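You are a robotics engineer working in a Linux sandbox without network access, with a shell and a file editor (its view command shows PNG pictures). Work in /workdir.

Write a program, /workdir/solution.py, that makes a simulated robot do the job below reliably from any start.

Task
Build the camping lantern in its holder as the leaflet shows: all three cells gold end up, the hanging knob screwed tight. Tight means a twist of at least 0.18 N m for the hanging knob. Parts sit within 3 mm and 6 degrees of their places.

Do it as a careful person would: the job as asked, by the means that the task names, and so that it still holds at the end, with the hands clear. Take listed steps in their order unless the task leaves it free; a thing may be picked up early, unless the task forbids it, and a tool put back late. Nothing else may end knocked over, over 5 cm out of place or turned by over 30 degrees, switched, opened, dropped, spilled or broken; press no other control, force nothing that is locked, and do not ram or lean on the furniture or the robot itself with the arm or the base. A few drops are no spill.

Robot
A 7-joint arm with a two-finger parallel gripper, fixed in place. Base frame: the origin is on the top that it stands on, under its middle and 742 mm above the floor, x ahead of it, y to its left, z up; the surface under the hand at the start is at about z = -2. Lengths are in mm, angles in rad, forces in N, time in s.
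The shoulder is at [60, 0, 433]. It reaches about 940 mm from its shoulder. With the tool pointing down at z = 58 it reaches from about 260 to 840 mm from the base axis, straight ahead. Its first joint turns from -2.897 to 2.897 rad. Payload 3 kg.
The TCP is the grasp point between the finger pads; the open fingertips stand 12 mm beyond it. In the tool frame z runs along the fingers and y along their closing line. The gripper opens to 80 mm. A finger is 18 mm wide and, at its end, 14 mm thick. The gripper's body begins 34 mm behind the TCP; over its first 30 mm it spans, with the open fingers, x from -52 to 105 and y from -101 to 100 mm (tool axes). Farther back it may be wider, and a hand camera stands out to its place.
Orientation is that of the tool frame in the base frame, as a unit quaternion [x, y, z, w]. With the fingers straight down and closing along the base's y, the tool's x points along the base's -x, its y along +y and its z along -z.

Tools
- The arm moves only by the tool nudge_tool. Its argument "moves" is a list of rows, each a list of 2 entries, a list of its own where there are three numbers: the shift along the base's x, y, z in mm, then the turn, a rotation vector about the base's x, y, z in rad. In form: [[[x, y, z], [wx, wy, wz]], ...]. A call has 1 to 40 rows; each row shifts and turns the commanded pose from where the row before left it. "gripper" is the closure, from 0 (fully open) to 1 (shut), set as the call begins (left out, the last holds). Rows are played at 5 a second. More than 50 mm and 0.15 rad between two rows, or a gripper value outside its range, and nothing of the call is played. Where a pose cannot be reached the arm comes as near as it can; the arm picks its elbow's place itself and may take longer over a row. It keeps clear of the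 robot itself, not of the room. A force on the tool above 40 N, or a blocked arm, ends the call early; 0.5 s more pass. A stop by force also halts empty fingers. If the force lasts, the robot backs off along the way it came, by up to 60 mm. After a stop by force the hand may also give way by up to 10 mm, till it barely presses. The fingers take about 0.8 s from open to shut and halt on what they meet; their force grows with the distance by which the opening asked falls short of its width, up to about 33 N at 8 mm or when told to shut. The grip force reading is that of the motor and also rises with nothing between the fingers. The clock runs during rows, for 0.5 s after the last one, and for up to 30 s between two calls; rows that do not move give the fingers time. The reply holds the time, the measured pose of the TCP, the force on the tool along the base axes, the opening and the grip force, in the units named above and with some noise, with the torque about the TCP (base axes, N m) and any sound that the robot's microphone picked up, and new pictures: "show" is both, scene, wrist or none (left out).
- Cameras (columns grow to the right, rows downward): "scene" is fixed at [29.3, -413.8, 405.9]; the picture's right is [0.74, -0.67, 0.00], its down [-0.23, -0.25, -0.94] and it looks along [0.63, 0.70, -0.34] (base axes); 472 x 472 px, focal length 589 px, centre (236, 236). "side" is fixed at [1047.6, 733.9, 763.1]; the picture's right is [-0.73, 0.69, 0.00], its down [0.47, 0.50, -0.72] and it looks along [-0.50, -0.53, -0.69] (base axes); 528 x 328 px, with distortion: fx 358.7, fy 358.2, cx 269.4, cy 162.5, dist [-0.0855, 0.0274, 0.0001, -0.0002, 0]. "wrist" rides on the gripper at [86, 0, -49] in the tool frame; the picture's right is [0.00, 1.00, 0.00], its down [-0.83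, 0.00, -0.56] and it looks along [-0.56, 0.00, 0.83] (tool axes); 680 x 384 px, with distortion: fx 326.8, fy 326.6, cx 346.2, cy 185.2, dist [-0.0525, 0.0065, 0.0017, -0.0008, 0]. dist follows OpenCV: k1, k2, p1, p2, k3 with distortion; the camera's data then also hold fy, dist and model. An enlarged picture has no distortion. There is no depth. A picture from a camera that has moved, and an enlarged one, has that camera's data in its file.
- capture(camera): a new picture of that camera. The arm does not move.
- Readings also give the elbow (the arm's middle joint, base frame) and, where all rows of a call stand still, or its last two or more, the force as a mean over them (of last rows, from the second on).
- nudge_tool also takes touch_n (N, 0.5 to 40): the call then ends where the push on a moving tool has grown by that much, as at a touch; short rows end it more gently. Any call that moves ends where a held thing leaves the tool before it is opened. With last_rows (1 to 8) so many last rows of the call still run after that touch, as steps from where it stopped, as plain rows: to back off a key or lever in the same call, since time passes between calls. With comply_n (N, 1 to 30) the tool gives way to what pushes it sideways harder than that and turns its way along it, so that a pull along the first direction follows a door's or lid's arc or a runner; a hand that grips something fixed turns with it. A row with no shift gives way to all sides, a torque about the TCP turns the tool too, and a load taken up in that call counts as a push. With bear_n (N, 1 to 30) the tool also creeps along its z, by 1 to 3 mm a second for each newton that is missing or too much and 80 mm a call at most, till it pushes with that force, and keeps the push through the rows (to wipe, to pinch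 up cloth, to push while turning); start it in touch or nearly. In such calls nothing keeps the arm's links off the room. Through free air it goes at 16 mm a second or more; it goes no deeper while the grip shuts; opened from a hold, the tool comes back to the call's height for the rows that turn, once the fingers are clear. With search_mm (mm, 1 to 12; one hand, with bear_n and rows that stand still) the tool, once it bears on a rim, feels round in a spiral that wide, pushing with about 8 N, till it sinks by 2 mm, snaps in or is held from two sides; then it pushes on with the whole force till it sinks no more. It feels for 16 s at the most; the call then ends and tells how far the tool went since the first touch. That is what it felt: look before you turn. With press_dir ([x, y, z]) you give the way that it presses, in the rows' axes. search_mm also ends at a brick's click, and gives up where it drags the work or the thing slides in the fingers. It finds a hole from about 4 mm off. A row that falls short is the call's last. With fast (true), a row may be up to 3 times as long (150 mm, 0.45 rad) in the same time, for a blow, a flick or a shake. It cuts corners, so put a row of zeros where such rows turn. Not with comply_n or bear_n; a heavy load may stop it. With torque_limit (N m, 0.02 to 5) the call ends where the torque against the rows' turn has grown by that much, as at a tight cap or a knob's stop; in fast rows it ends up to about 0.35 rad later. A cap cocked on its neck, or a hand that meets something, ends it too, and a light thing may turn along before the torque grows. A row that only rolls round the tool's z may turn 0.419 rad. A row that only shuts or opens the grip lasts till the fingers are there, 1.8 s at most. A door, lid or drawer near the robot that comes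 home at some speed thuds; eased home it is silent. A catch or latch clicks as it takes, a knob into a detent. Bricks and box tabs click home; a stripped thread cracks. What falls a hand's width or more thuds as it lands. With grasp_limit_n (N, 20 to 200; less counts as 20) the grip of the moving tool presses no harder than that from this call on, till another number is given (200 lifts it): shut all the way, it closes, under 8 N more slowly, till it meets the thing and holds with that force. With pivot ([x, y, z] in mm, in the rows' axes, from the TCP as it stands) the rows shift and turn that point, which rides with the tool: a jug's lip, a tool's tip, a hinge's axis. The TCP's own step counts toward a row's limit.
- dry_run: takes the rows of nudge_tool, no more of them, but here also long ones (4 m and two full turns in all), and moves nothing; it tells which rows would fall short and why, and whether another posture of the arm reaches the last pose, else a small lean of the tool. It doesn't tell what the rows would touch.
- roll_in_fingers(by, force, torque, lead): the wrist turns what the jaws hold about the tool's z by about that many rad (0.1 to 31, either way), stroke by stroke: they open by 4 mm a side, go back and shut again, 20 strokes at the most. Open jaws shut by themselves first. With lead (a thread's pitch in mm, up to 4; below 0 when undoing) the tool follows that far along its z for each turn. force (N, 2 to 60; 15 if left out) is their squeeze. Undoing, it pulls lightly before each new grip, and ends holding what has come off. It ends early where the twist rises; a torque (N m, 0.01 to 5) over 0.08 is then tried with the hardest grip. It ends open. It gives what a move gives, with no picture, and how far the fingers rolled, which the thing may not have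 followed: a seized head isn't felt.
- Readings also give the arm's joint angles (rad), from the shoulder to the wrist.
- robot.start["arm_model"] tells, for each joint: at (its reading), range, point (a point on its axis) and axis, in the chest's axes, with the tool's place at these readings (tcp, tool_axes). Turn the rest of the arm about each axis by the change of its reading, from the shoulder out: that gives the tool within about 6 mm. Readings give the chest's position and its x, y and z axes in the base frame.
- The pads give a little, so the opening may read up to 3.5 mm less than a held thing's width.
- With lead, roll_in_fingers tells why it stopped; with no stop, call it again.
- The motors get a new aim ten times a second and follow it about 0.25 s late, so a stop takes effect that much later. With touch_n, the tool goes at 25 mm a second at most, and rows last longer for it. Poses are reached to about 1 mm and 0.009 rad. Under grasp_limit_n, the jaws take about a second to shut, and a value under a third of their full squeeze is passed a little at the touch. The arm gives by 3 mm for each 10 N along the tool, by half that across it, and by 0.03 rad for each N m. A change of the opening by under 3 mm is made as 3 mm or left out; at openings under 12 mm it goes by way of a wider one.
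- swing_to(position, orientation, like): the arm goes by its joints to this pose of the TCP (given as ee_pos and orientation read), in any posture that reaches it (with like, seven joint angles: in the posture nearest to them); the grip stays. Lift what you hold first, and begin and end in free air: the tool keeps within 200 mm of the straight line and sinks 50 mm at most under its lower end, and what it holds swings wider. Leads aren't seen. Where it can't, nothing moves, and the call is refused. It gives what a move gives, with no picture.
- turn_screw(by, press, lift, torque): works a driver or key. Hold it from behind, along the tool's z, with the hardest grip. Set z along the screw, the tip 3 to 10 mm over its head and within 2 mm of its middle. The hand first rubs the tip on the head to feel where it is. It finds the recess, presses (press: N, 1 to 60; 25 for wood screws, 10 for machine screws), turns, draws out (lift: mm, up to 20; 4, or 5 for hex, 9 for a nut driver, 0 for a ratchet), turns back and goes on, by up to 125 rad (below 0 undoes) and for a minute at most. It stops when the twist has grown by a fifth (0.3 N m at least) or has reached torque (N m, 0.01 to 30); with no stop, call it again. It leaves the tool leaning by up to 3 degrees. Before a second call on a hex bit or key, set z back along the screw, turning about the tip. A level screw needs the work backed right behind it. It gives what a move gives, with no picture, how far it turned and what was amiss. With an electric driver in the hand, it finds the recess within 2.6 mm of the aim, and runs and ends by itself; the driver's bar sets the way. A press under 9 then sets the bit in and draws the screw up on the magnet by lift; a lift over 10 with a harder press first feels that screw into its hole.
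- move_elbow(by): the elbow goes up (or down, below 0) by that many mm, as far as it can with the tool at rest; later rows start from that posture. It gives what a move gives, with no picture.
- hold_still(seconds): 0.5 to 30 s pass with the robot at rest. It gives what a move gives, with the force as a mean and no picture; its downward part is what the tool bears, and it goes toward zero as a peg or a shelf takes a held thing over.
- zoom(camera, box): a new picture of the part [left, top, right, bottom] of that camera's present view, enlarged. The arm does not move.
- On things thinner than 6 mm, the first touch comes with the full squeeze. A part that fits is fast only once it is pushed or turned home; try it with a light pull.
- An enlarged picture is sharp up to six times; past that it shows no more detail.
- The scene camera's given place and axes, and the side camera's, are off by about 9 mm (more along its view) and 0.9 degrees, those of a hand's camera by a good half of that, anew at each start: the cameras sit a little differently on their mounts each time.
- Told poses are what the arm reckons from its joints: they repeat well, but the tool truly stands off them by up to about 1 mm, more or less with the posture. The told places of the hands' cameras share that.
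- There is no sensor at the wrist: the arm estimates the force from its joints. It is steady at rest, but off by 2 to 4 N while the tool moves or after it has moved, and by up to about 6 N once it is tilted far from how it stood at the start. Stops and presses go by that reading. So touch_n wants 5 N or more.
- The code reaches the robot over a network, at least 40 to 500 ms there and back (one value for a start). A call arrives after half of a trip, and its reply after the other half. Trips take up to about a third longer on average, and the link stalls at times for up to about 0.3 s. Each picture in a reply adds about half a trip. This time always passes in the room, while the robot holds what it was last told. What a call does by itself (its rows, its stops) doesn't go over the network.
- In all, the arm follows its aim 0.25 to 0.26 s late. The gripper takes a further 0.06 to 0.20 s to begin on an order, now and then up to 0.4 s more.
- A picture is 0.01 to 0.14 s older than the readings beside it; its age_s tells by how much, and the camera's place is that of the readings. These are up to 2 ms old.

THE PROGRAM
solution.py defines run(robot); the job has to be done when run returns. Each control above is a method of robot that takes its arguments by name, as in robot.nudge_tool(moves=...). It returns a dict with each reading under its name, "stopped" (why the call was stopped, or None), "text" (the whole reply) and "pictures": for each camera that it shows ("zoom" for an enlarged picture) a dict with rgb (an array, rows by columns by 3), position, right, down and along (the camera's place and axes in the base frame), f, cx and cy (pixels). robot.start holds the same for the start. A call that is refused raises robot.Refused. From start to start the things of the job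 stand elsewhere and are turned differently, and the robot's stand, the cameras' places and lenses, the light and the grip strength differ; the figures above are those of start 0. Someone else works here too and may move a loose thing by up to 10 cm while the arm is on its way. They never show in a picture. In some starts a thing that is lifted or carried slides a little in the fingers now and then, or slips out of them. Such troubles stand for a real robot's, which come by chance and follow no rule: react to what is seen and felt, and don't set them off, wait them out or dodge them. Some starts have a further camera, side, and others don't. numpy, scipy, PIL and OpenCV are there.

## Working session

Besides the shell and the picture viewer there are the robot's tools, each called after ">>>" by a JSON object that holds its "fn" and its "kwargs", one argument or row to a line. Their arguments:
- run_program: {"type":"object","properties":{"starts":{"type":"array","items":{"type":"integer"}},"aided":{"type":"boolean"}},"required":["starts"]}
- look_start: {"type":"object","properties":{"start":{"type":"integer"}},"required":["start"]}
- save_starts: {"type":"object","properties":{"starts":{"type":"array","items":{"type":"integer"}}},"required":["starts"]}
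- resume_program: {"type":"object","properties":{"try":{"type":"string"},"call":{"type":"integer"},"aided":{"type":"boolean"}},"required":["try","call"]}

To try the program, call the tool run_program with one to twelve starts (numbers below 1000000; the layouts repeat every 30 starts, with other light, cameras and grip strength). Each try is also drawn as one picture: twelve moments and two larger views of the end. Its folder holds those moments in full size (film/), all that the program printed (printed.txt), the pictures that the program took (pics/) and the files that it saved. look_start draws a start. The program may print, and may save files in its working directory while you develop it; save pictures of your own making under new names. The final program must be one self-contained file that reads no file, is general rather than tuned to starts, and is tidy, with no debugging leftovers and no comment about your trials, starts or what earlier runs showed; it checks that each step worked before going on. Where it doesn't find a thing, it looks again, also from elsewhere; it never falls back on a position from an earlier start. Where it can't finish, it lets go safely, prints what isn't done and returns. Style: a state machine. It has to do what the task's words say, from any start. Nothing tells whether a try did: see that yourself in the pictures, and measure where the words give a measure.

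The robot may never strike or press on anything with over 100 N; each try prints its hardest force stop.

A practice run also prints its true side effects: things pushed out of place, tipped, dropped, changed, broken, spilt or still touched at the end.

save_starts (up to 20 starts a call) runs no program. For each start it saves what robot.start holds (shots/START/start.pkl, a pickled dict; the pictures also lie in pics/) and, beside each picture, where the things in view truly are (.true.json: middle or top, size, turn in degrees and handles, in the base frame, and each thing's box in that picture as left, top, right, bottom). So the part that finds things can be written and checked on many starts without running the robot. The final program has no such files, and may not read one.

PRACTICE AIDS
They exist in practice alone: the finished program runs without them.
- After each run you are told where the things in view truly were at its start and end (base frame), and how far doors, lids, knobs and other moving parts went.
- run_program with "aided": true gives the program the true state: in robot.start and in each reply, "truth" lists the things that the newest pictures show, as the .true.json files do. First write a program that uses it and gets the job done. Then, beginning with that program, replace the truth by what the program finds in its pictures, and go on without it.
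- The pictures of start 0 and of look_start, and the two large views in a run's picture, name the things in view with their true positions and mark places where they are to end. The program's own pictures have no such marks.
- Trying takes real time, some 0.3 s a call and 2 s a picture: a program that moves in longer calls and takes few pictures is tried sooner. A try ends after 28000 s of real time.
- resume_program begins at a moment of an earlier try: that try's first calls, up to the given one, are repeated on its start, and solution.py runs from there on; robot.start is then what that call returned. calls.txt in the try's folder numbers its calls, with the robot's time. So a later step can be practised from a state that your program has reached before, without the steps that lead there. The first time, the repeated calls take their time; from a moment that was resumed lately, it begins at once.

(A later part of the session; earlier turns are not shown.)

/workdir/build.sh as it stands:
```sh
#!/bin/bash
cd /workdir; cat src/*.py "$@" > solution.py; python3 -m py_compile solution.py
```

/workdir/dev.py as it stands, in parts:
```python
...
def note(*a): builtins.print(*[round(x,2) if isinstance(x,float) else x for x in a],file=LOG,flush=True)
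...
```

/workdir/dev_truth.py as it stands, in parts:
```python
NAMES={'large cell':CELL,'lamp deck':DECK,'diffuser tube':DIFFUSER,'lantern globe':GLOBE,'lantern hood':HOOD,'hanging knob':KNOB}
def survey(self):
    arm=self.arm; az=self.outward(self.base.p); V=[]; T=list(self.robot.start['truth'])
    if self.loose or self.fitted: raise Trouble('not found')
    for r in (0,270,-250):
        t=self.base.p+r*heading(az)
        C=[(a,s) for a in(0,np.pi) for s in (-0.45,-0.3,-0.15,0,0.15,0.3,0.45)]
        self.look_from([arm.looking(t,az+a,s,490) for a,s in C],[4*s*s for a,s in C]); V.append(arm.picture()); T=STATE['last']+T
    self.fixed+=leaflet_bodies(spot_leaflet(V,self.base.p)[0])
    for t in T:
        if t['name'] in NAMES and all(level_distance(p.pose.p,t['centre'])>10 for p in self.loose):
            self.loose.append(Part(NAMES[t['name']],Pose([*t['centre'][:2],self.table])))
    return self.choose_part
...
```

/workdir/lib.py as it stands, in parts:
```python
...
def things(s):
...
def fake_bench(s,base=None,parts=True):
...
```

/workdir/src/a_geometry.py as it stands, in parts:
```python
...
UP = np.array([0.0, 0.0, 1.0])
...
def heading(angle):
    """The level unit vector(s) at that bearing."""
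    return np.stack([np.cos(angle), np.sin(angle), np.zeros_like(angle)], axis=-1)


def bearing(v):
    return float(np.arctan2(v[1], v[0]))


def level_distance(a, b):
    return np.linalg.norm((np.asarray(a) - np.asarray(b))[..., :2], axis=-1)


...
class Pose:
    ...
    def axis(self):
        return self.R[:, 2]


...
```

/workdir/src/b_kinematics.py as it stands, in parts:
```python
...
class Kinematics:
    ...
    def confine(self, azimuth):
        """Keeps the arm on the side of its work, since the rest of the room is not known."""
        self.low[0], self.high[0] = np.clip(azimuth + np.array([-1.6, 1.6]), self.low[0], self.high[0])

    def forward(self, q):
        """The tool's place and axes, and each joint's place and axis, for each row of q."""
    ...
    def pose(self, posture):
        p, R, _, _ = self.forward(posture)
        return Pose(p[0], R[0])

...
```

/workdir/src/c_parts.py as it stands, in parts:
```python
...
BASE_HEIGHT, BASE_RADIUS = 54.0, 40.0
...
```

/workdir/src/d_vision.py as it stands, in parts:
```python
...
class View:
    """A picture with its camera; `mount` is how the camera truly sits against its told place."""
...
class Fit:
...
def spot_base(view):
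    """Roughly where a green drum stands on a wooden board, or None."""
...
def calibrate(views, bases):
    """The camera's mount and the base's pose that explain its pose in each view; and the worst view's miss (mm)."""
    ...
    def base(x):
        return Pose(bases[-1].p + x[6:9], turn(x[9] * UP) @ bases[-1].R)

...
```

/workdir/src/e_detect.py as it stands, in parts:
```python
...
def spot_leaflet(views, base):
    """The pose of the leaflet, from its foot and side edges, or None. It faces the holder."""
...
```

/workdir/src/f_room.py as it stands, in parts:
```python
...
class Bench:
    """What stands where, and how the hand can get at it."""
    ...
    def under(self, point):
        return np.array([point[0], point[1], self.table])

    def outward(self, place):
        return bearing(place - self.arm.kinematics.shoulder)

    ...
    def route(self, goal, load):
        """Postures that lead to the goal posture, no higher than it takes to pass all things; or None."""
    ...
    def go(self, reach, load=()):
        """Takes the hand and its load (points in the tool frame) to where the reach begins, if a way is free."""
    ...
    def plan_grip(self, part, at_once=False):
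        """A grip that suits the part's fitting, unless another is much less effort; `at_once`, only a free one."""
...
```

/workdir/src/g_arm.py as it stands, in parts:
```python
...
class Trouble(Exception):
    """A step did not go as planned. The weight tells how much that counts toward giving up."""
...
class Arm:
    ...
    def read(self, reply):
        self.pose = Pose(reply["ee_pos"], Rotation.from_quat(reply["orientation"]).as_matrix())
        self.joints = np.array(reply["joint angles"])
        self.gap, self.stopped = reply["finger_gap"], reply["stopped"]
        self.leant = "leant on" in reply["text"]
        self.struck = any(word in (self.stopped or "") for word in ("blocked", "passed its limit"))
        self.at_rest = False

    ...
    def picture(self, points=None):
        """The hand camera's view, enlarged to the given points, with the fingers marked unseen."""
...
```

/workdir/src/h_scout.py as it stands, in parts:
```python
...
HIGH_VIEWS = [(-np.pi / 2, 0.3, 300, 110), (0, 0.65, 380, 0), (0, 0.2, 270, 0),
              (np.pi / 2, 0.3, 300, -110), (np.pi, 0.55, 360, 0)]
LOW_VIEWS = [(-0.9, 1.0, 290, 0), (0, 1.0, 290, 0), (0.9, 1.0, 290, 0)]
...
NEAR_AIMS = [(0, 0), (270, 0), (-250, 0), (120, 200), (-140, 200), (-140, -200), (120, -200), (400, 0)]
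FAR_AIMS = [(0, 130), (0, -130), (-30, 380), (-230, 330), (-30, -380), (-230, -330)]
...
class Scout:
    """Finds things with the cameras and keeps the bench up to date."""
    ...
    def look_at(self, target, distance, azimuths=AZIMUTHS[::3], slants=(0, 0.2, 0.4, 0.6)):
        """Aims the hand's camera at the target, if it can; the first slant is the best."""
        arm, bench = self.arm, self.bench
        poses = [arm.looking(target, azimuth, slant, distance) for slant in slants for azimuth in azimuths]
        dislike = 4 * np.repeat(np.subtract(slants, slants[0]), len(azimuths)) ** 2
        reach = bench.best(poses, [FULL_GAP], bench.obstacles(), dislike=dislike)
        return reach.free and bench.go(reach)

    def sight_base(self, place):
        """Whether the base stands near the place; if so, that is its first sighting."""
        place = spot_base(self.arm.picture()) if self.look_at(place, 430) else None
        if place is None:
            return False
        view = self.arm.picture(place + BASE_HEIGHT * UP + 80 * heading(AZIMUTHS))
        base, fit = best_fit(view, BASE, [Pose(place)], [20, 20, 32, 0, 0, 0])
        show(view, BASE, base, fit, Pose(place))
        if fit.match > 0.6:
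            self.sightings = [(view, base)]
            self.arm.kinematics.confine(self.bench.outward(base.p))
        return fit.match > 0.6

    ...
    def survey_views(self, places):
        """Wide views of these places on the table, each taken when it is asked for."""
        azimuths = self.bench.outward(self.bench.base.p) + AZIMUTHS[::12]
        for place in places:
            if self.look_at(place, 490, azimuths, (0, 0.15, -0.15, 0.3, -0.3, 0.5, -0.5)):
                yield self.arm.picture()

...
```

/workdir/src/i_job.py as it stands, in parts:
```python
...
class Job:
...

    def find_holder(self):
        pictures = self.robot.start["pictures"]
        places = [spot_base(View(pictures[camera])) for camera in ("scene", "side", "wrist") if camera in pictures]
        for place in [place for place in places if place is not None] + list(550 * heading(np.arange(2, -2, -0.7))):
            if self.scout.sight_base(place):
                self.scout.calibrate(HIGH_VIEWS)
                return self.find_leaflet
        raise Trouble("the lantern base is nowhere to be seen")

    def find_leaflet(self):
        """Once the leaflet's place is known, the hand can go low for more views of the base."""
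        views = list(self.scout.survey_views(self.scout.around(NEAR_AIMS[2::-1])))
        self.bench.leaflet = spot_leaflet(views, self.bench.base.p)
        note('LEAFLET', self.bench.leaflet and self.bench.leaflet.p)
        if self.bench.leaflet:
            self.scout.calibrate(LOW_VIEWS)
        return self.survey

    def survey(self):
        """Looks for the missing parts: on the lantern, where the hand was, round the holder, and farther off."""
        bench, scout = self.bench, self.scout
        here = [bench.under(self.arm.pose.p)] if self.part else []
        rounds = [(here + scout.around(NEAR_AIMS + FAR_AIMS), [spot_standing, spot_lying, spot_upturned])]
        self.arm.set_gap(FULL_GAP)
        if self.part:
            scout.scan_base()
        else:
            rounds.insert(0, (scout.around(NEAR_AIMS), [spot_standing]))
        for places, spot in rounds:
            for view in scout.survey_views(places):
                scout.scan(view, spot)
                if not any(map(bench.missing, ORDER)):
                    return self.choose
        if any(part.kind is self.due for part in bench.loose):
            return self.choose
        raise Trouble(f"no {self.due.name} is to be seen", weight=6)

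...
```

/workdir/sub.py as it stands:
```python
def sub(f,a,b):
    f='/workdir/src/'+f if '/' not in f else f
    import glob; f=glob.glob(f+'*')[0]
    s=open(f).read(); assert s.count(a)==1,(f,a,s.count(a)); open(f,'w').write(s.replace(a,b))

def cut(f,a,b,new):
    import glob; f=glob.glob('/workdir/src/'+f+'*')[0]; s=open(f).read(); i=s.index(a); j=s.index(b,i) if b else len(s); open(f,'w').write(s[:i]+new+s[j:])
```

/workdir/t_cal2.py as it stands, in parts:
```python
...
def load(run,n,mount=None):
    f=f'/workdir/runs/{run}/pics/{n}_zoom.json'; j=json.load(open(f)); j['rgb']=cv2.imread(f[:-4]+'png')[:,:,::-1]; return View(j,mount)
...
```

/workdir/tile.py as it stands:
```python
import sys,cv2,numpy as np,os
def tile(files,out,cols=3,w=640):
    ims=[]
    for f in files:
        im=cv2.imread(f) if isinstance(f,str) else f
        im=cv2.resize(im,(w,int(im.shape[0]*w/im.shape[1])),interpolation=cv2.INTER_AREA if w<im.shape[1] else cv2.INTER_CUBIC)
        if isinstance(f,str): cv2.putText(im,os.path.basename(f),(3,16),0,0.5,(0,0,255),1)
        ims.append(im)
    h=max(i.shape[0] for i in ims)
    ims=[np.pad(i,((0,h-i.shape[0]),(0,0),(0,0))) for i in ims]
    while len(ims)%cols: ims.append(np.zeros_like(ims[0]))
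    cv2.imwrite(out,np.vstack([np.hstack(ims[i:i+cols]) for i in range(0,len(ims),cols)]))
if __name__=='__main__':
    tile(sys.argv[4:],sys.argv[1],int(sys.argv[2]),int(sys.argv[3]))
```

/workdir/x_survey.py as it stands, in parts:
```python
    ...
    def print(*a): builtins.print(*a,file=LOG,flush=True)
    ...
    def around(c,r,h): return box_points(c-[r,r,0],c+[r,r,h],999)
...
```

```bash
cd /workdir; grep -n "def spot_base" -B28 -A16 src/*.py | cut -d- -f3- | cut -c1-130; python3 - <<'EOF'
exec(open('/workdir/lib.py').read())
R=[];E=[]
for s in list(range(30))+[159,160,161]+list(range(1000,1100)):
    S=pickle.load(open(f'shots/{s}/start.pkl','rb')); b=[t for t in things(s) if t['name']=='lantern base']
    if not b: continue
    b=np.array(b[0]['centre']); sh=np.array([60,0,0]); P=S['pictures']; v=View(P['scene'])
    hit=v.pose.p-v.pose.axis*v.pose.p[2]/v.pose.axis[2]
    R.append([bearing(b-sh)-bearing(np.array(S['ee_pos'])-sh),bearing(b-sh)-S['joint angles'][0],level_distance(b,S['ee_pos']),level_distance(b,hit),bearing(b-sh)-bearing(hit-sh),'side' in P])
    pl=[spot_base(View(P[c])) if c in P else None for c in('scene','side','wrist')]
    E.append([np.nan if p is None else level_distance(p,b) for p in pl])
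R=np.array(R);E=np.array(E); print(len(R)); print(np.percentile(R,[0,2,10,50,90,98,100],axis=0)); print(np.isnan(E).mean(0),(E>120).sum(0),np.nanmax(E,0), np.isnan(E).all(1).sum())
EOF
```

```text
def best_fit(view, shape, poses, spread, frame=None):
    """The best of the fits from those poses, with the shape turned in any way about its axis."""
    spins = np.arange(0, 2 * np.pi / shape.folds, 0.21) if shape.folds else [0]
    spread = [*spread[:5], max(spread[5], 0.13 * (shape.folds > 0))]
    return max((fit_pose(view, shape, pose.spun(spin), spread, frame) for pose in poses for spin in spins),
               key=lambda fitted: fitted[1].match)


def stereo_fit(views, shape, poses, spread):
    """The best fit in one of the views, with its depth from another; and the lesser of the two matches."""
    fits = []
    for view in views:
        pose, fit = best_fit(view, shape, poses, spread)
        middle = pose(shape.height / 2 * UP)
        sight = Pose(middle, aligning(UP, unit(view.pose.p - middle)))
        for other in views:
            if other is not view:
                moved, check = fit_pose(other, shape, pose, [1, 1, 20, 0.1, 0.1, 0.1], sight)
                fits.append((moved, min(fit.match * fit.seen, check.match * check.seen)))
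    return max(fits, key=lambda fitted: fitted[1])


def table_grid(centre, half, pitch, z):
    steps = np.arange(-half, half + pitch, pitch)
    x, y = np.meshgrid(centre[0] + steps, centre[1] + steps)
    return np.dstack([x, y, np.full_like(x, z)])


src/d_vision.py:193:def spot_base(view):
    """Roughly where a green drum stands on a wooden board, or None."""
    pitch = 5.0
    grid = table_grid([0, 0], 900, pitch, 0.0)
    distance = np.linalg.norm(table_grid([0, 0], 75, pitch, 0.0), axis=2)
    score = level_distance(grid, [0, 0, 0]) < 900
    for height, hues, area in ((BASE_HEIGHT - 8, (115, 175), distance < BASE_RADIUS),
                               (14, (20, 55), (distance > 52) & (distance < 72))):
        pixels = view.project(grid + height * UP)
        hue, saturation, _ = cv2.split(cv2.cvtColor(view.colours(pixels), cv2.COLOR_RGB2HSV))
        mask = (hue > hues[0]) & (hue < hues[1]) & (saturation > 0.25) & view.shows(pixels)
        score = score * cv2.filter2D(mask.astype(np.float32), -1, area / area.sum())
    best = np.unravel_index(score.argmax(), score.shape)
    return grid[best] if score[best] > 0.25 else None


def calibrate(views, bases):
133
[[ -1.    -1.42  15.6   95.66  -2.7    1.  ]
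 [ -0.88  -0.92  38.72 166.06  -1.83   1.  ]
 [ -0.68  -0.66  86.7  218.79  -1.05   1.  ]
 [ -0.04   0.02 217.71 358.51  -0.05   1.  ]
 [  0.65   0.56 379.23 627.96   0.77   1.  ]
 [  0.87   0.82 445.95 728.12   1.63   1.  ]
 [  0.99   0.9  487.65 849.95   4.1    1.  ]]
[0.   0.   0.19] [0 0 0] [71.87 42.49 40.16] 0
```

```bash
cd /workdir; grep -l "LEAFLET None" runs/*/log.txt | wc -l; python3 - <<'EOF'
from sub import *
sub('h_','''    def sight_base(self, place):
''','''    def first_views(self):
        """Views that may show the base. The room is not known yet, so the hand looks round from where it began."""
        robot = self.arm.robot
        for camera in sorted(robot.start["pictures"]):
            yield View(robot.capture(camera=camera)["pictures"][camera])
        here = self.bench.under(robot.start["ee_pos"])
        for azimuth in self.bench.outward(here) + np.array([0, 1.0, -1.0]):
            if self.look_at(here + 240 * heading(azimuth), 430, [azimuth], [0.6]):
                yield self.arm.picture()

    def sight_base(self, place):
''')
cut('i_','    def find_holder(self):','    def survey(self):','''    def find_holder(self):
        for place in map(spot_base, self.scout.first_views()):
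            if place is not None and self.scout.sight_base(place):
                self.scout.calibrate(HIGH_VIEWS)
                return self.find_leaflet
        raise Trouble("the lantern base is nowhere to be seen", weight=4)

    def find_leaflet(self):
        """Once the leaflet's place is known, the hand can go low for more views of the base."""
        views = []
        for aims in (NEAR_AIMS[2::-1], NEAR_AIMS[3:]):
            views += self.scout.survey_views(self.scout.around(aims))
            self.bench.leaflet = spot_leaflet(views, self.bench.base.p)
            note('LEAFLET', self.bench.leaflet and self.bench.leaflet.p)
            if self.bench.leaflet:
                self.scout.calibrate(LOW_VIEWS)
                break
        return self.survey

''')
sub('i_','''        rounds = [(here + scout.around(NEAR_AIMS + FAR_AIMS), [''','''        far = FAR_AIMS if bench.leaflet else []     # it is the leaflet that tells where the wall is
        rounds = [(here + scout.around(NEAR_AIMS + far), [''')
EOF
cat > dev_x.py <<'EOF'

# dev: start 1043 pretends the fixed cameras show nothing
_fv=Scout.first_views
def first_views(s):
    for k,v in enumerate(_fv(s)):
        note('FIRSTVIEW',k,spot_base(v))
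        if s.arm.robot.start['joint angles'][2]<0.85 or k>=5: yield v
Scout.first_views=first_views
EOF
./build.sh dev.py dev_x.py
```

```text
0
```

View /workdir/runs/064_start161/film.png

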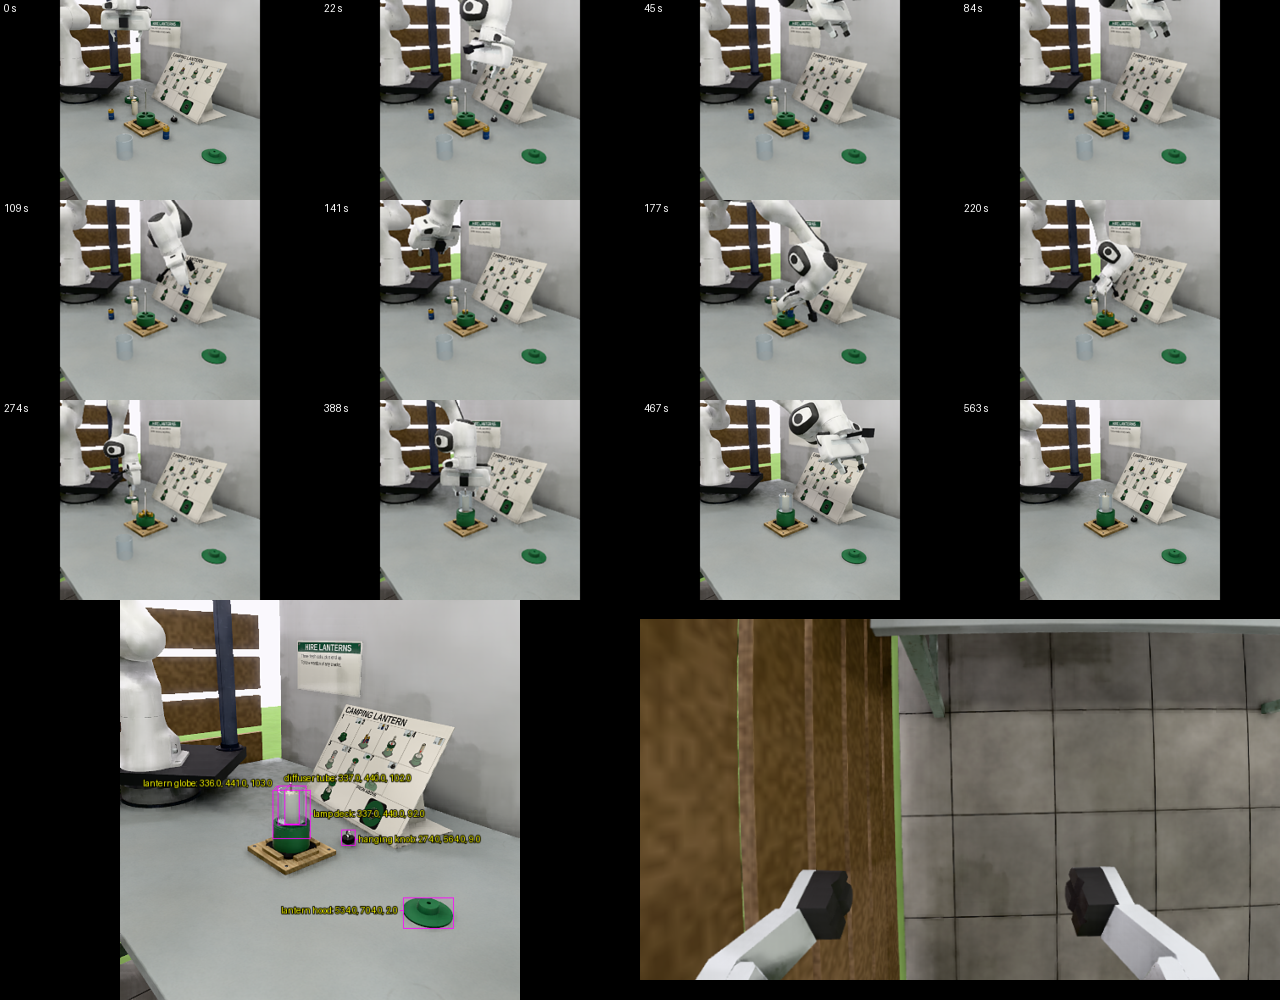

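```bash
cd /workdir; cat > t_elbow.py <<'EOF'
exec(open('lib.py').read())
from multiprocessing import Pool
def note(*a): pass
def show(*a): pass
class FR:
    class Refused(Exception): pass
class FakeArm(Arm):
    def withdraw(self): pass
    def travel(self,route,goal):
        Q=np.vstack([np.linspace(a,b,6)[1:] for a,b in zip([self.joints]+route,route)])
        e=self.kinematics.forward(Q)[2][:,3]; self.log.append((self.tag,Q[:,1].min(),(e@self.dir).min()))
        self.joints=route[-1]; self.pose=self.aim=goal
    def picture(self,*a): return None
def one(s):
    r=FR(); r.start=pickle.load(open(f'shots/{s}/start.pkl','rb'))
    arm=FakeArm(r); T=fake_bench(s); arm.log=[]
    B=Bench(arm); sc=Scout(arm,B); arm.dir=heading(bearing(T.base.p))
    arm.tag='first'; sc.look_at(T.base.p,430); arm.log=[]
    out=B.outward(T.base.p); arm.kinematics.confine(out); top=T.base.p+BASE_HEIGHT*UP
    for k,(azimuth,slant,distance,aside) in enumerate(HIGH_VIEWS+LOW_VIEWS):
        if k==5: B.base,B.leaflet,B.loose=T.base,T.leaflet,T.loose
        arm.tag=f'cal{k}'; sc.look_at(top+aside*heading(out+azimuth+np.pi/2),distance,out+azimuth+np.array([0,-.2,.2]),[slant])
    for k,p in enumerate(sc.around(NEAR_AIMS+FAR_AIMS)):
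        arm.tag=f'aim{k}'; list(sc.survey_views([p]))
    p=min(B.loose,key=lambda p:level_distance(p.pose.p,arm.kinematics.shoulder))
    arm.tag='insp'; sc.look_at(p.middle,380); g=B.plan_grip(p); arm.tag='grip'
    if g.cost<99: B.go(g)
    L=sorted(arm.log,key=lambda l:l[2])
    return s,len(L),round(g.cost,1),[(t,round(q,2),int(x)) for t,q,x in L[:2]]
if __name__=='__main__':
    O=Pool(2).map(one,eval(sys.argv[1]))
    print('moves',sum(o[1] for o in O),'max grip cost',sorted(o[2] for o in O)[-5:])
    for o in sorted(O,key=lambda o:o[3][0][2])[:10]: print(o)
EOF
time python3 t_elbow.py "[159,161]+list(range(1000,1040))"
```

```text
moves 993 max grip cost [3.1, 3.5, 3.9, 4.0, 4.2]
(1012, 23, 0.3, [('cal1', -0.53, -35), ('cal2', -0.53, -35)])
(1013, 24, 1.2, [('cal1', -0.48, -35), ('cal2', -0.48, -35)])
(1006, 22, 2.4, [('aim2', -0.51, -24), ('aim3', -0.51, -24)])
(1036, 22, 2.4, [('aim2', -0.51, -24), ('aim3', -0.51, -24)])
(1039, 24, 2.8, [('cal1', -0.48, -22), ('cal2', -0.48, -22)])
(1011, 24, 0.5, [('insp', -0.5, -20), ('grip', -0.5, -20)])
(1001, 24, 0.7, [('cal1', -0.48, -19), ('cal2', -0.48, -19)])
(1009, 24, 2.7, [('cal1', -0.47, -18), ('cal2', -0.47, -18)])
(1020, 24, 0.6, [('cal1', -0.48, -16), ('cal2', -0.48, -16)])
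(1029, 24, 0.4, [('aim13', -0.42, -15), ('insp', -0.42, -15)])
real	2m36.238s
user	4m30.962s
sys	0m1.002s
```

>>> {"fn": "run_program", "kwargs": {
  "starts": [159,161,1043,1050,1066],
  "aided": true
}}

```text
start 159: the program ran to its end; ended at 1120 s after 521 calls; force stops 0; side effects: none; picture: runs/065_start159/film.png
truly, at the start (base frame, mm): large cell middle [80.0, 612.0, 15.0], turned 117.0 degrees; large cell middle [134.0, 807.0, 15.0], turned -54.0 degrees; large cell middle [124.0, 655.0, 15.0], turned 108.0 degrees; lamp deck middle [193.0, 727.0, 35.0], turned 12.0 degrees; diffuser tube middle [326.0, 446.0, 24.0], turned -133.0 degrees; lantern globe middle [115.0, 351.0, 25.0], turned -163.0 degrees; lantern hood middle [243.0, 321.0, 0.0], turned 74.0 degrees; hanging knob middle [49.0, 555.0, 7.0], turned 163.0 degrees; lantern base middle [192.0, 536.0, 84.0], turned -85.0 degrees
truly, at the end (base frame, mm): large cell middle [200.0, 555.0, 35.0], turned 58.0 degrees; large cell middle [171.0, 534.0, 35.0], turned -109.0 degrees; large cell middle [205.0, 519.0, 35.0], turned 82.0 degrees; lamp deck middle [193.0, 536.0, 89.0], turned 6.0 degrees; diffuser tube middle [193.0, 536.0, 100.0], turned -117.0 degrees; lantern globe middle [193.0, 536.0, 101.0], turned -162.0 degrees; lantern hood middle [193.0, 536.0, 146.0], turned 91.0 degrees; hanging knob middle [192.0, 536.0, 173.0], turned 110.0 degrees; lantern base middle [192.0, 536.0, 84.0], turned -83.0 degrees; lantern leaflet middle [514.0, 531.0, 123.0], turned -85.0 degrees
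grip: the cell is no longer where it was
grip: the way up ended early (stopped in row 5: the held thing left the tool; the commanded pose is now the measured one)
grip: the way up ended early (stopped in row 5: the held thing left the tool; the commanded pose is now the measured one)
The lantern is built.

start 161: the program ran to its end; ended at 665 s after 460 calls; force stops 0; side effects: none; picture: runs/065_start161/film.png
truly, at the start (base frame, mm): large cell middle [428.0, 533.0, 17.0], turned 143.0 degrees; large cell middle [278.0, 269.0, 17.0], turned 55.0 degrees; large cell middle [143.0, 350.0, 17.0], turned 156.0 degrees; lamp deck middle [39.0, 318.0, 38.0], turned -45.0 degrees; diffuser tube middle [211.0, 368.0, 26.0], turned 139.0 degrees; lantern globe middle [559.0, 399.0, 27.0], turned 2.0 degrees; lantern hood middle [534.0, 704.0, 2.0], turned -156.0 degrees; hanging knob middle [274.0, 564.0, 9.0], turned -151.0 degrees; lantern base middle [337.0, 440.0, 86.0], turned 46.0 degrees; lantern leaflet middle [69.0, 623.0, 125.0], turned 36.0 degrees
truly, at the end (base frame, mm): large cell middle [316.0, 434.0, 37.0], turned -12.0 degrees; large cell middle [342.0, 460.0, 37.0], turned 108.0 degrees; large cell middle [351.0, 425.0, 37.0], turned 8.0 degrees; lamp deck middle [336.0, 440.0, 92.0], turned -90.0 degrees; diffuser tube middle [335.0, 439.0, 102.0], turned 124.0 degrees; lantern globe middle [334.0, 440.0, 103.0], turned 20.0 degrees; lantern hood middle [494.0, 342.0, 2.0], turned -165.0 degrees; hanging knob middle [274.0, 564.0, 9.0], turned -151.0 degrees
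verify: the hood is not in its place
survey: no hood is to be seen
survey: no hood is to be seen
Not done: hood, hanging knob

start 1043: the program ran to its end; ended at 26 s after 29 calls; force stops 0; side effects: none; picture: runs/065_start1043/film.png
truly, at the start (base frame, mm): large cell middle [299.0, 546.0, 16.0], turned -85.0 degrees; large cell middle [463.0, 377.0, 16.0], turned -49.0 degrees; large cell middle [381.0, 491.0, 16.0], turned -126.0 degrees; lamp deck middle [458.0, 709.0, 36.0], turned 136.0 degrees; diffuser tube middle [249.0, 506.0, 24.0], turned 101.0 degrees; lantern globe middle [60.0, 422.0, 26.0], turned -1.0 degrees; lantern hood middle [231.0, 293.0, 1.0], turned 42.0 degrees; hanging knob middle [143.0, 372.0, 8.0], turned -126.0 degrees; lantern base middle [306.0, 407.0, 84.0], turned -141.0 degrees
truly, at the end (base frame, mm): large cell middle [299.0, 546.0, 16.0], turned -85.0 degrees; large cell middle [463.0, 377.0, 16.0], turned -49.0 degrees; large cell middle [381.0, 491.0, 16.0], turned -126.0 degrees; lamp deck middle [458.0, 709.0, 36.0], turned 136.0 degrees; diffuser tube middle [249.0, 506.0, 24.0], turned 101.0 degrees; lantern globe middle [60.0, 422.0, 26.0], turned -1.0 degrees; lantern hood middle [231.0, 293.0, 1.0], turned 42.0 degrees; hanging knob middle [143.0, 372.0, 8.0], turned -126.0 degrees; lantern base middle [306.0, 407.0, 84.0], turned -141.0 degrees
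find_holder: the lantern base is nowhere to be seen
find_holder: the lantern base is nowhere to be seen
find_holder: the lantern base is nowhere to be seen
Not done: cell, cell, cell, lamp deck, diffuser tube, globe, hood, hanging knob

start 1050: the program ran to its end; ended at 877 s after 403 calls; force stops 0; side effects: none; picture: runs/065_start1050/film.png
truly, at the start (base frame, mm): large cell middle [377.0, 231.0, 23.0], turned -133.0 degrees; large cell middle [693.0, 408.0, 23.0], turned -146.0 degrees; large cell middle [786.0, 293.0, 23.0], turned 38.0 degrees; lamp deck middle [819.0, 400.0, 43.0], turned -56.0 degrees; diffuser tube middle [586.0, 15.0, 31.0], turned -30.0 degrees; lantern globe middle [710.0, 133.0, 33.0], turned 167.0 degrees; lantern hood middle [462.0, -50.0, 8.0], turned 159.0 degrees; hanging knob middle [325.0, 154.0, 15.0], turned -39.0 degrees; lantern base middle [602.0, 216.0, 91.0], turned -140.0 degrees
truly, at the end (base frame, mm): large cell middle [588.0, 231.0, 43.0], turned -14.0 degrees; large cell middle [595.0, 196.0, 43.0], turned -31.0 degrees; large cell middle [623.0, 220.0, 43.0], turned 132.0 degrees; lamp deck middle [602.0, 216.0, 97.0], turned 87.0 degrees; diffuser tube middle [603.0, 217.0, 107.0], turned -15.0 degrees; lantern globe middle [602.0, 217.0, 109.0], turned -176.0 degrees; lantern hood middle [601.0, 216.0, 154.0], turned -165.0 degrees; hanging knob middle [602.0, 216.0, 181.0], turned -97.0 degrees; lantern base middle [602.0, 216.0, 91.0], turned -138.0 degrees; lantern leaflet middle [879.0, 22.0, 130.0], turned -147.0 degrees
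grip: the way up ended early (stopped in row 6: the held thing left the tool; the commanded pose is now the measured one)
grip: the way up ended early (stopped in row 4: the held thing left the tool; the commanded pose is now the measured one)
The lantern is built.

start 1066: the program ran to its end; ended at 341 s after 207 calls; force stops 0; side effects: none; picture: runs/065_start1066/film.png
truly, at the start (base frame, mm): large cell middle [241.0, -560.0, 18.0], turned -147.0 degrees; large cell middle [258.0, -674.0, 18.0], turned -40.0 degrees; large cell middle [82.0, -651.0, 18.0], turned 71.0 degrees; lamp deck middle [22.0, -893.0, 38.0], turned 60.0 degrees; diffuser tube middle [149.0, -288.0, 27.0], turned 65.0 degrees; lantern globe middle [-5.0, -533.0, 28.0], turned 165.0 degrees; lantern hood middle [23.0, -334.0, 3.0], turned 103.0 degrees; hanging knob middle [234.0, -214.0, 10.0], turned -164.0 degrees; lantern base middle [124.0, -495.0, 87.0], turned 90.0 degrees; lantern leaflet middle [-200.0, -505.0, 126.0], turned 98.0 degrees
truly, at the end (base frame, mm): large cell middle [113.0, -513.0, 38.0], turned 147.0 degrees; large cell middle [145.0, -495.0, 38.0], turned 131.0 degrees; large cell middle [114.0, -476.0, 38.0], turned 0.0 degrees; lamp deck middle [22.0, -893.0, 38.0], turned 60.0 degrees; diffuser tube middle [149.0, -288.0, 27.0], turned 65.0 degrees; lantern globe middle [-5.0, -533.0, 28.0], turned 165.0 degrees; lantern hood middle [23.0, -334.0, 3.0], turned 103.0 degrees; hanging knob middle [234.0, -214.0, 10.0], turned -164.0 degrees
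inspect: the hand cannot get at the lamp deck
inspect: the hand cannot get at the lamp deck
inspect: the hand cannot get at the lamp deck
inspect: the hand cannot get at the lamp deck
Not done: lamp deck, diffuser tube, globe, hood, hanging knob
```

```bash
cd /workdir; awk '/CHOOSE hood/{f=1} f' runs/065_start161/log.txt | grep -v -e hold_s -e ' hold_ ' -e route | cut -c1-200 | head -90; grep -e FIRSTV -e swing -e see runs/065_start1043/log.txt | cut -c1-150| head -24
```

```text
CHOOSE hood [(9.3, 0)] 1.96 0
STATE inspect
   #266 nudge 2 {'gripper': 0.0} t400 [336.1 440.4 259.5] F [ 0.3 -0.4 -0.1] g 80.0   
   #267 swing 0  t402 [402.6 544.7 274.3] F [-0.8 -1.8  0. ] g 80.0  dq0.01 
   #268 swing 0  t404 [457.4 633.1 284.2] F [-0.4 -0.1  1.4] g 80.0  dq0.04 
   #269 swing 0  t406 [490.5 703.7 294.2] F [-0.3 -2.   1.8] g 80.0  dq0.03 
STATE grip
GRIP hood [533.22 703.56  -7.41] [1.31 0.6 ] 8.92 [ 0.84  1.23  0.21  1.13  0.2   0.25 -0.64]
   #272 nudge 2 {'gripper': 0.29500000000000004} t416 [490.8 703.6 294.6] F [-1.5 -1.1  1.7] g 56.0   
   #273 swing 0  t418 [531.4 695.5 126.6] F [-2.5  3.3  2.9] g 56.0  dq0.05 
   #274 nudge 18 {'touch_n': 8} t422 [530.9 695.7  48.9] F [0.1 1.9 2.2] g 56.0   
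  see 276 hood [533.48 704.67  -7.41] d(fwd,left,up) [1.14 0.04 0.  ] tilt [0. 0.] m0.95 s1.00
   #277 nudge 4 {'touch_n': 8} t425 [530.9 697.1  35.6] F [-1.2 -0.7  1. ] g 56.0   
   #278 nudge 5 {'touch_n': 8} t426 [531.3 696.8  16.4] F [-2.6  1.3  1.7] g 56.0   
   #279 nudge 2 {'gripper': 0.62} t428 [531.2 697.   16.4] F [-2.3  0.9  1.3] g 34.8   
   #280 nudge 6  t430 [530.6 695.8 126.1] F [-0.8  1.2  1.5] g 34.8   
  hold steady 0.68
  hold slid 0.62
  hold slid 0.75
  see 282 hood [533.17 702.82 103.01] d(fwd,left,up) [-0.56 -0.04  0.39] tilt [-0.01 -0.01] m0.68 s0.84
STATE carry
FIT hood 2.26 0 [ 0.91  0.56  0.02  1.83  0.22  1.32 -2.86]
   #283 swing 0  t433 [530.3 695.4 251.8] F [-1.   0.5  1.3] g 34.8  dq0.02 
   #284 swing 0  t435 [439.5 591.9 268.5] F [ 1.1  0.6 -0.3] g 34.8  dq0.03 
   #285 swing 0  t437 [343.1 444.4 252.6] F [ 1.2 -2.  -0.6] g 34.8  dq0.05 
   #286 swing 0  t438 [342.9 444.6 216.1] F [ 0.7 -1.1  1. ] g 34.8  dq0.06 
  hold steady 0.68
  hold slid 0.69
  hold slid 0.80
  see 288 hood [337.   441.46 186.43] d(fwd,left,up) [-0.75 -0.18 -6.62] tilt [24.73 -0.37] m0.80 s0.88
STATE carry
FIT hood 1.75 0 [ 0.93  0.97  0.01  1.21  0.15  2.01 -3.  ]
   #289 swing 0  t442 [349.6 454.1 216.7] F [-0.1  1.4 -0.5] g 34.8  dq0.08 
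  hold steady 0.78
  hold slid 0.80
  see 291 hood [336.06 441.5  192.5 ] d(fwd,left,up) [-0.35 -0.36 -0.05] tilt [0.12 0.04] m0.78 s0.88
STATE insert
   #292 nudge 2  t444 [349.4 453.7 207.8] F [-1.  -0.6 -2. ] g 34.8   
   #293 nudge 4 {'touch_n': 7} t445 [349.6 453.5 196.5] F [-0.4 -0.8 -1.1] g 34.8   
   #294 nudge 16 {'touch_n': 6} t448 [349.6 453.2 178.8] F [-0.4 -1.6 -0.1] g 34.4   stopped in row 9: touch
  DOWN hood [-0.03 -0.48 15.93]
   #295 nudge 9 {'touch_n': 6} t449 [349.7 453.2 178.6] F [ 0.6 -1.   1. ] g 34.4   stopped in row 3: touch
  DOWN hood [ 0.09 -0.47 15.72]
   #296 nudge 3 {'bear_n': 8, 'search_mm': 3, 'press_dir': [0, 0, -1]} t466 [350.5 453.9 177.7] F [-0.1 -1.   6.8] g 34.4   the tool went since the first touch: [0.6, 0.6, -1.0]
  SEARCH hood [ 0.73  0.17 14.93]
   #297 nudge 2  t467 [350.6 453.5 180.1] F [-0.1 -0.3 -0.7] g 34.4   
  hold steady 0.10
  hold slid 0.87
  see 299 hood [334.6  437.26 154.22] d(fwd,left,up) [ 4.22  0.46 -1.43] tilt [13.77 -1.41] m0.87 s0.83
STATE carry
FIT hood 2.86 0 [ 0.71  1.03  0.05  1.23  0.54  2.05 -2.71]
   #300 nudge 3  t470 [349.9 452.4 213. ] F [-0.1 -0.8 -1.2] g 34.4   
   #301 swing 0  t471 [363.4 447.  211.7] F [-1.6  0.1 -1.3] g 34.4  dq0.07 
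  hold steady 0.74
  hold slid 0.80
  see 303 hood [336.12 440.47 192.7 ] d(fwd,left,up) [0.24 0.44 0.1 ] tilt [0.14 0.11] m0.74 s0.84
STATE insert
   #304 nudge 2  t473 [364.9 446.3 202.9] F [-2.7 -0.2 -0.8] g 34.4   
   #305 nudge 4 {'touch_n': 7} t475 [364.5 446.1 191.6] F [-1.7  0.6 -1.1] g 34.4   
   #306 nudge 16 {'touch_n': 6} t477 [365.3 446.3 172.8] F [ 0.3  0.8 -1.3] g 34.4   stopped in row 10: touch
  DOWN hood [ 0.97 -0.09 14.93]
   #307 nudge 9 {'touch_n': 6} t479 [365.7 446.4 172. ] F [2.1 2.2 0.6] g 34.4   stopped in row 4: touch
  DOWN hood [ 1.36  0.08 14.13]
   #308 nudge 3 {'bear_n': 8, 'search_mm': 3, 'press_dir': [0, 0, -1]} t484 [381.1 449.9 153. ] F [-1.2  0.6 -0.1] g 34.4   the tool went since the first touch: [15.4, 3.1, -18.9] | stopped in row 3: 
  SEARCH hood [16.41  3.35 -4.28]
STATE release
   #309 nudge 2 {'gripper': 0.47} t486 [381.2 449.9 152.9] F [-2.1  0.5 -0.6] g 42.4   heard: thud
   #310 nudge 4  t487 [381.1 449.6 207.9] F [-1.2 -0.1 -2.8] g 42.4   
STATE verify
  see 312 hood [336.24 440.8  150.98] d(fwd,left,up) [-0.01 -0.07 12.39] tilt [0. 0.] m0.09 s1.00
   #313 nudge 1  t489 [363.9 446.4 212.2] F [-1.2  0.  -0.6] g 42.4   
   #314 swing 0  t491 [371.7 462.4 228.7] F [ 0.5 -0.4  0.3] g 42.4  dq0.04 
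   #315 swing 0  t493 [372.  476.1 308.4] F [0.4 0.7 0.7] g 42.4  dq0.06 
  see 317 hood [336.5  440.18 140.7 ] d(fwd,left,up) [0.21 0.57 2.11] tilt [0. 0.] m0.08 s0.96
VERIFY hood None
TROUBLE the hood is not in its place
STATE recover
STATE survey
   #318 nudge 2 {'gripper': 0.0} t495 [372.  476.3 308.4] F [0.5 0.6 0.5] g 80.0   
   #319 swing 0  t497 [349.7 439.6 395.1] F [-0.1  1.   3.4] g 80.0  dq0.01 
  other rests 0.26 -> 0.42 tilt 0.12
  see 322 hood [499.76 338.4   -7.41] d(fwd,left,up) [-1.89  1.82  0.  ] tilt [0. 0.] m0.26 s1.00
   #323 swing 0  t500 [314.  403.6 394.7] F [-1.   2.   1.2] g 80.0  dq0.06 
  other rests 0.26 -> 0.50 tilt 0.10
  see 326 hood [499.12 336.91  -7.41] d(fwd,left,up) [1.15 1.79 0.  ] tilt [0. 0.] m0.26 s1.00
   #327 swing 0  t504 [457.2 633.1 394.2] F [-1.1  1.   3. ] g 80.0  dq0.00 
  other rests 0.44 -> 0.59 tilt 0.06
  see 330 hood [492.86 329.91  -7.41] d(fwd,left,up) [0.07 0.01 0.  ] tilt [0. 0.] m0.44 s0.77
   #331 swing 0  t508 [392.2 528.2 380.4] F [-0.2  0.4  1. ] g 80.0  dq0.05 
   #332 swing 0  t510 [312.9 400.5 379.5] F [1.  0.2 3.1] g 80.0  dq0.04 
FIRSTVIEW 0 [305. 465.   0.]
FIRSTVIEW 1 [305. 410.   0.]
FIRSTVIEW 2 [290. 405.   0.]
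   #4 swing 0  t2 [-60.2 402.9 288. ] F [ 1.1 -0.8  0.8] g 79.9  dq0.02 
   #5 swing 0  t4 [-72.3 433.7 305.4] F [-0.2  0.  -0.2] g 79.9  dq0.07 
   #6 swing 0  t6 [-67.9 465.8 305.7] F [ 0.  -1.2  0.4] g 79.9  dq0.14 
FIRSTVIEW 3 None
   #9 swing 0  t9 [  9.5 446.8 306.1] F [-0.4 -1.6  0.5] g 79.9  dq0.12 
FIRSTVIEW 4 [300. 410.   0.]
TROUBLE the lantern base is nowhere to be seen
FIRSTVIEW 0 [305. 465.   0.]
FIRSTVIEW 1 [305. 410.   0.]
FIRSTVIEW 2 [295. 415.   0.]
   #15 swing 0  t13 [-68.1 465.7 305.6] F [-0.3 -0.9  0.7] g 79.9  dq0.21 
FIRSTVIEW 3 None
   #18 swing 0  t17 [  9.7 446.4 305.8] F [-0.8 -0.1  0.9] g 79.9  dq0.05 
FIRSTVIEW 4 [300. 410.   0.]
TROUBLE the lantern base is nowhere to be seen
FIRSTVIEW 0 [305. 465.   0.]
FIRSTVIEW 1 [305. 410.   0.]
FIRSTVIEW 2 [295. 415.   0.]
   #24 swing 0  t21 [-68.1 465.6 305.4] F [ 0.9  0.  -0.1] g 79.9  dq0.14 
FIRSTVIEW 3 None
   #27 swing 0  t25 [  9.6 446.6 305.5] F [ 0.5 -0.9  1.2] g 79.9  dq0.11 
```

View /workdir/runs/065_start161/film.png

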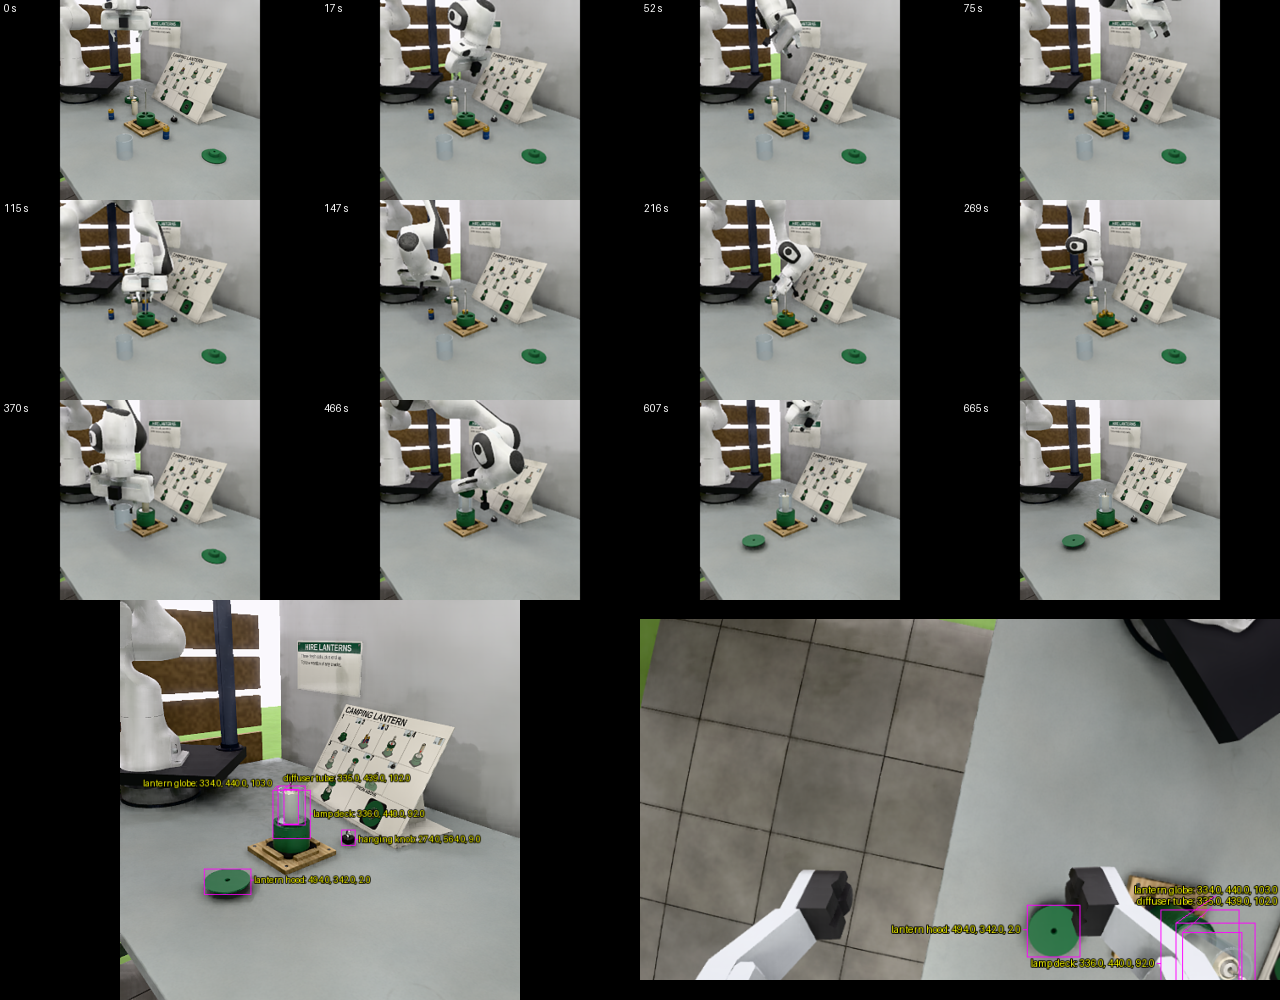

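```bash
cd /workdir; ls runs/065_start161 | tr '\n' ' ' | cut -c1-400; python3 tile.py /tmp/t.png 2 640 runs/065_start161/m{282,288,291,299}.jpg; sed -n '/^def fit_pose/,/^def best_fit/p' src/d_vision.py
```

```text
calls.txt data.pkl film film.png log.txt m005.jpg m058.jpg m059.jpg m060.jpg m061.jpg m062.jpg m063.jpg m064.jpg m068.jpg m077.jpg m083.jpg m091.jpg m094.jpg m100.jpg m114.jpg m120.jpg m125.jpg m128.jpg m135.jpg m149.jpg m155.jpg m160.jpg m163.jpg m170.jpg m183.jpg m189.jpg m194.jpg m202.jpg m212.jpg m218.jpg m223.jpg m227.jpg m233.jpg m243.jpg m249.jpg m254.jpg m258.jpg m264.jpg m276.jpg m282.jpg
def fit_pose(view, shape, pose, spread, frame=None):
    """The pose near the given one at which the shape shows, and how well it does.

    It may be off by `spread`: three shifts and three turns in that frame (else level, at its middle).
    """
    middle = pose(shape.height / 2 * UP)
    frame = frame or Pose(middle)
    spread = np.array(spread, float)
    rims = frame.inverse()(pose([edge.z * UP for edge in shape.edges if isinstance(edge, Rim)]))
    swing = np.linalg.norm(np.cross(spread[3:], rims), axis=1).max()
    reach = np.linalg.norm([*(1.2 * spread[:3]), 1.5 * swing, 1.5])
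    free, spread = np.eye(6)[spread > 0], spread[spread > 0]

    def moved(x):
        return frame @ small_pose(x @ free) @ frame.inverse() @ pose

    def place(x, seen_by):
        return seen_by.pose.inverse() @ moved(x)

    x = np.zeros(len(spread))
    for share in (1, 0.3):
        x = align(view, shape, place, x, share * spread, share * reach)
    fit = refine(view, shape, place, x, spread)
    return moved(fit.x), fit


def best_fit(view, shape, poses, spread, frame=None):
```

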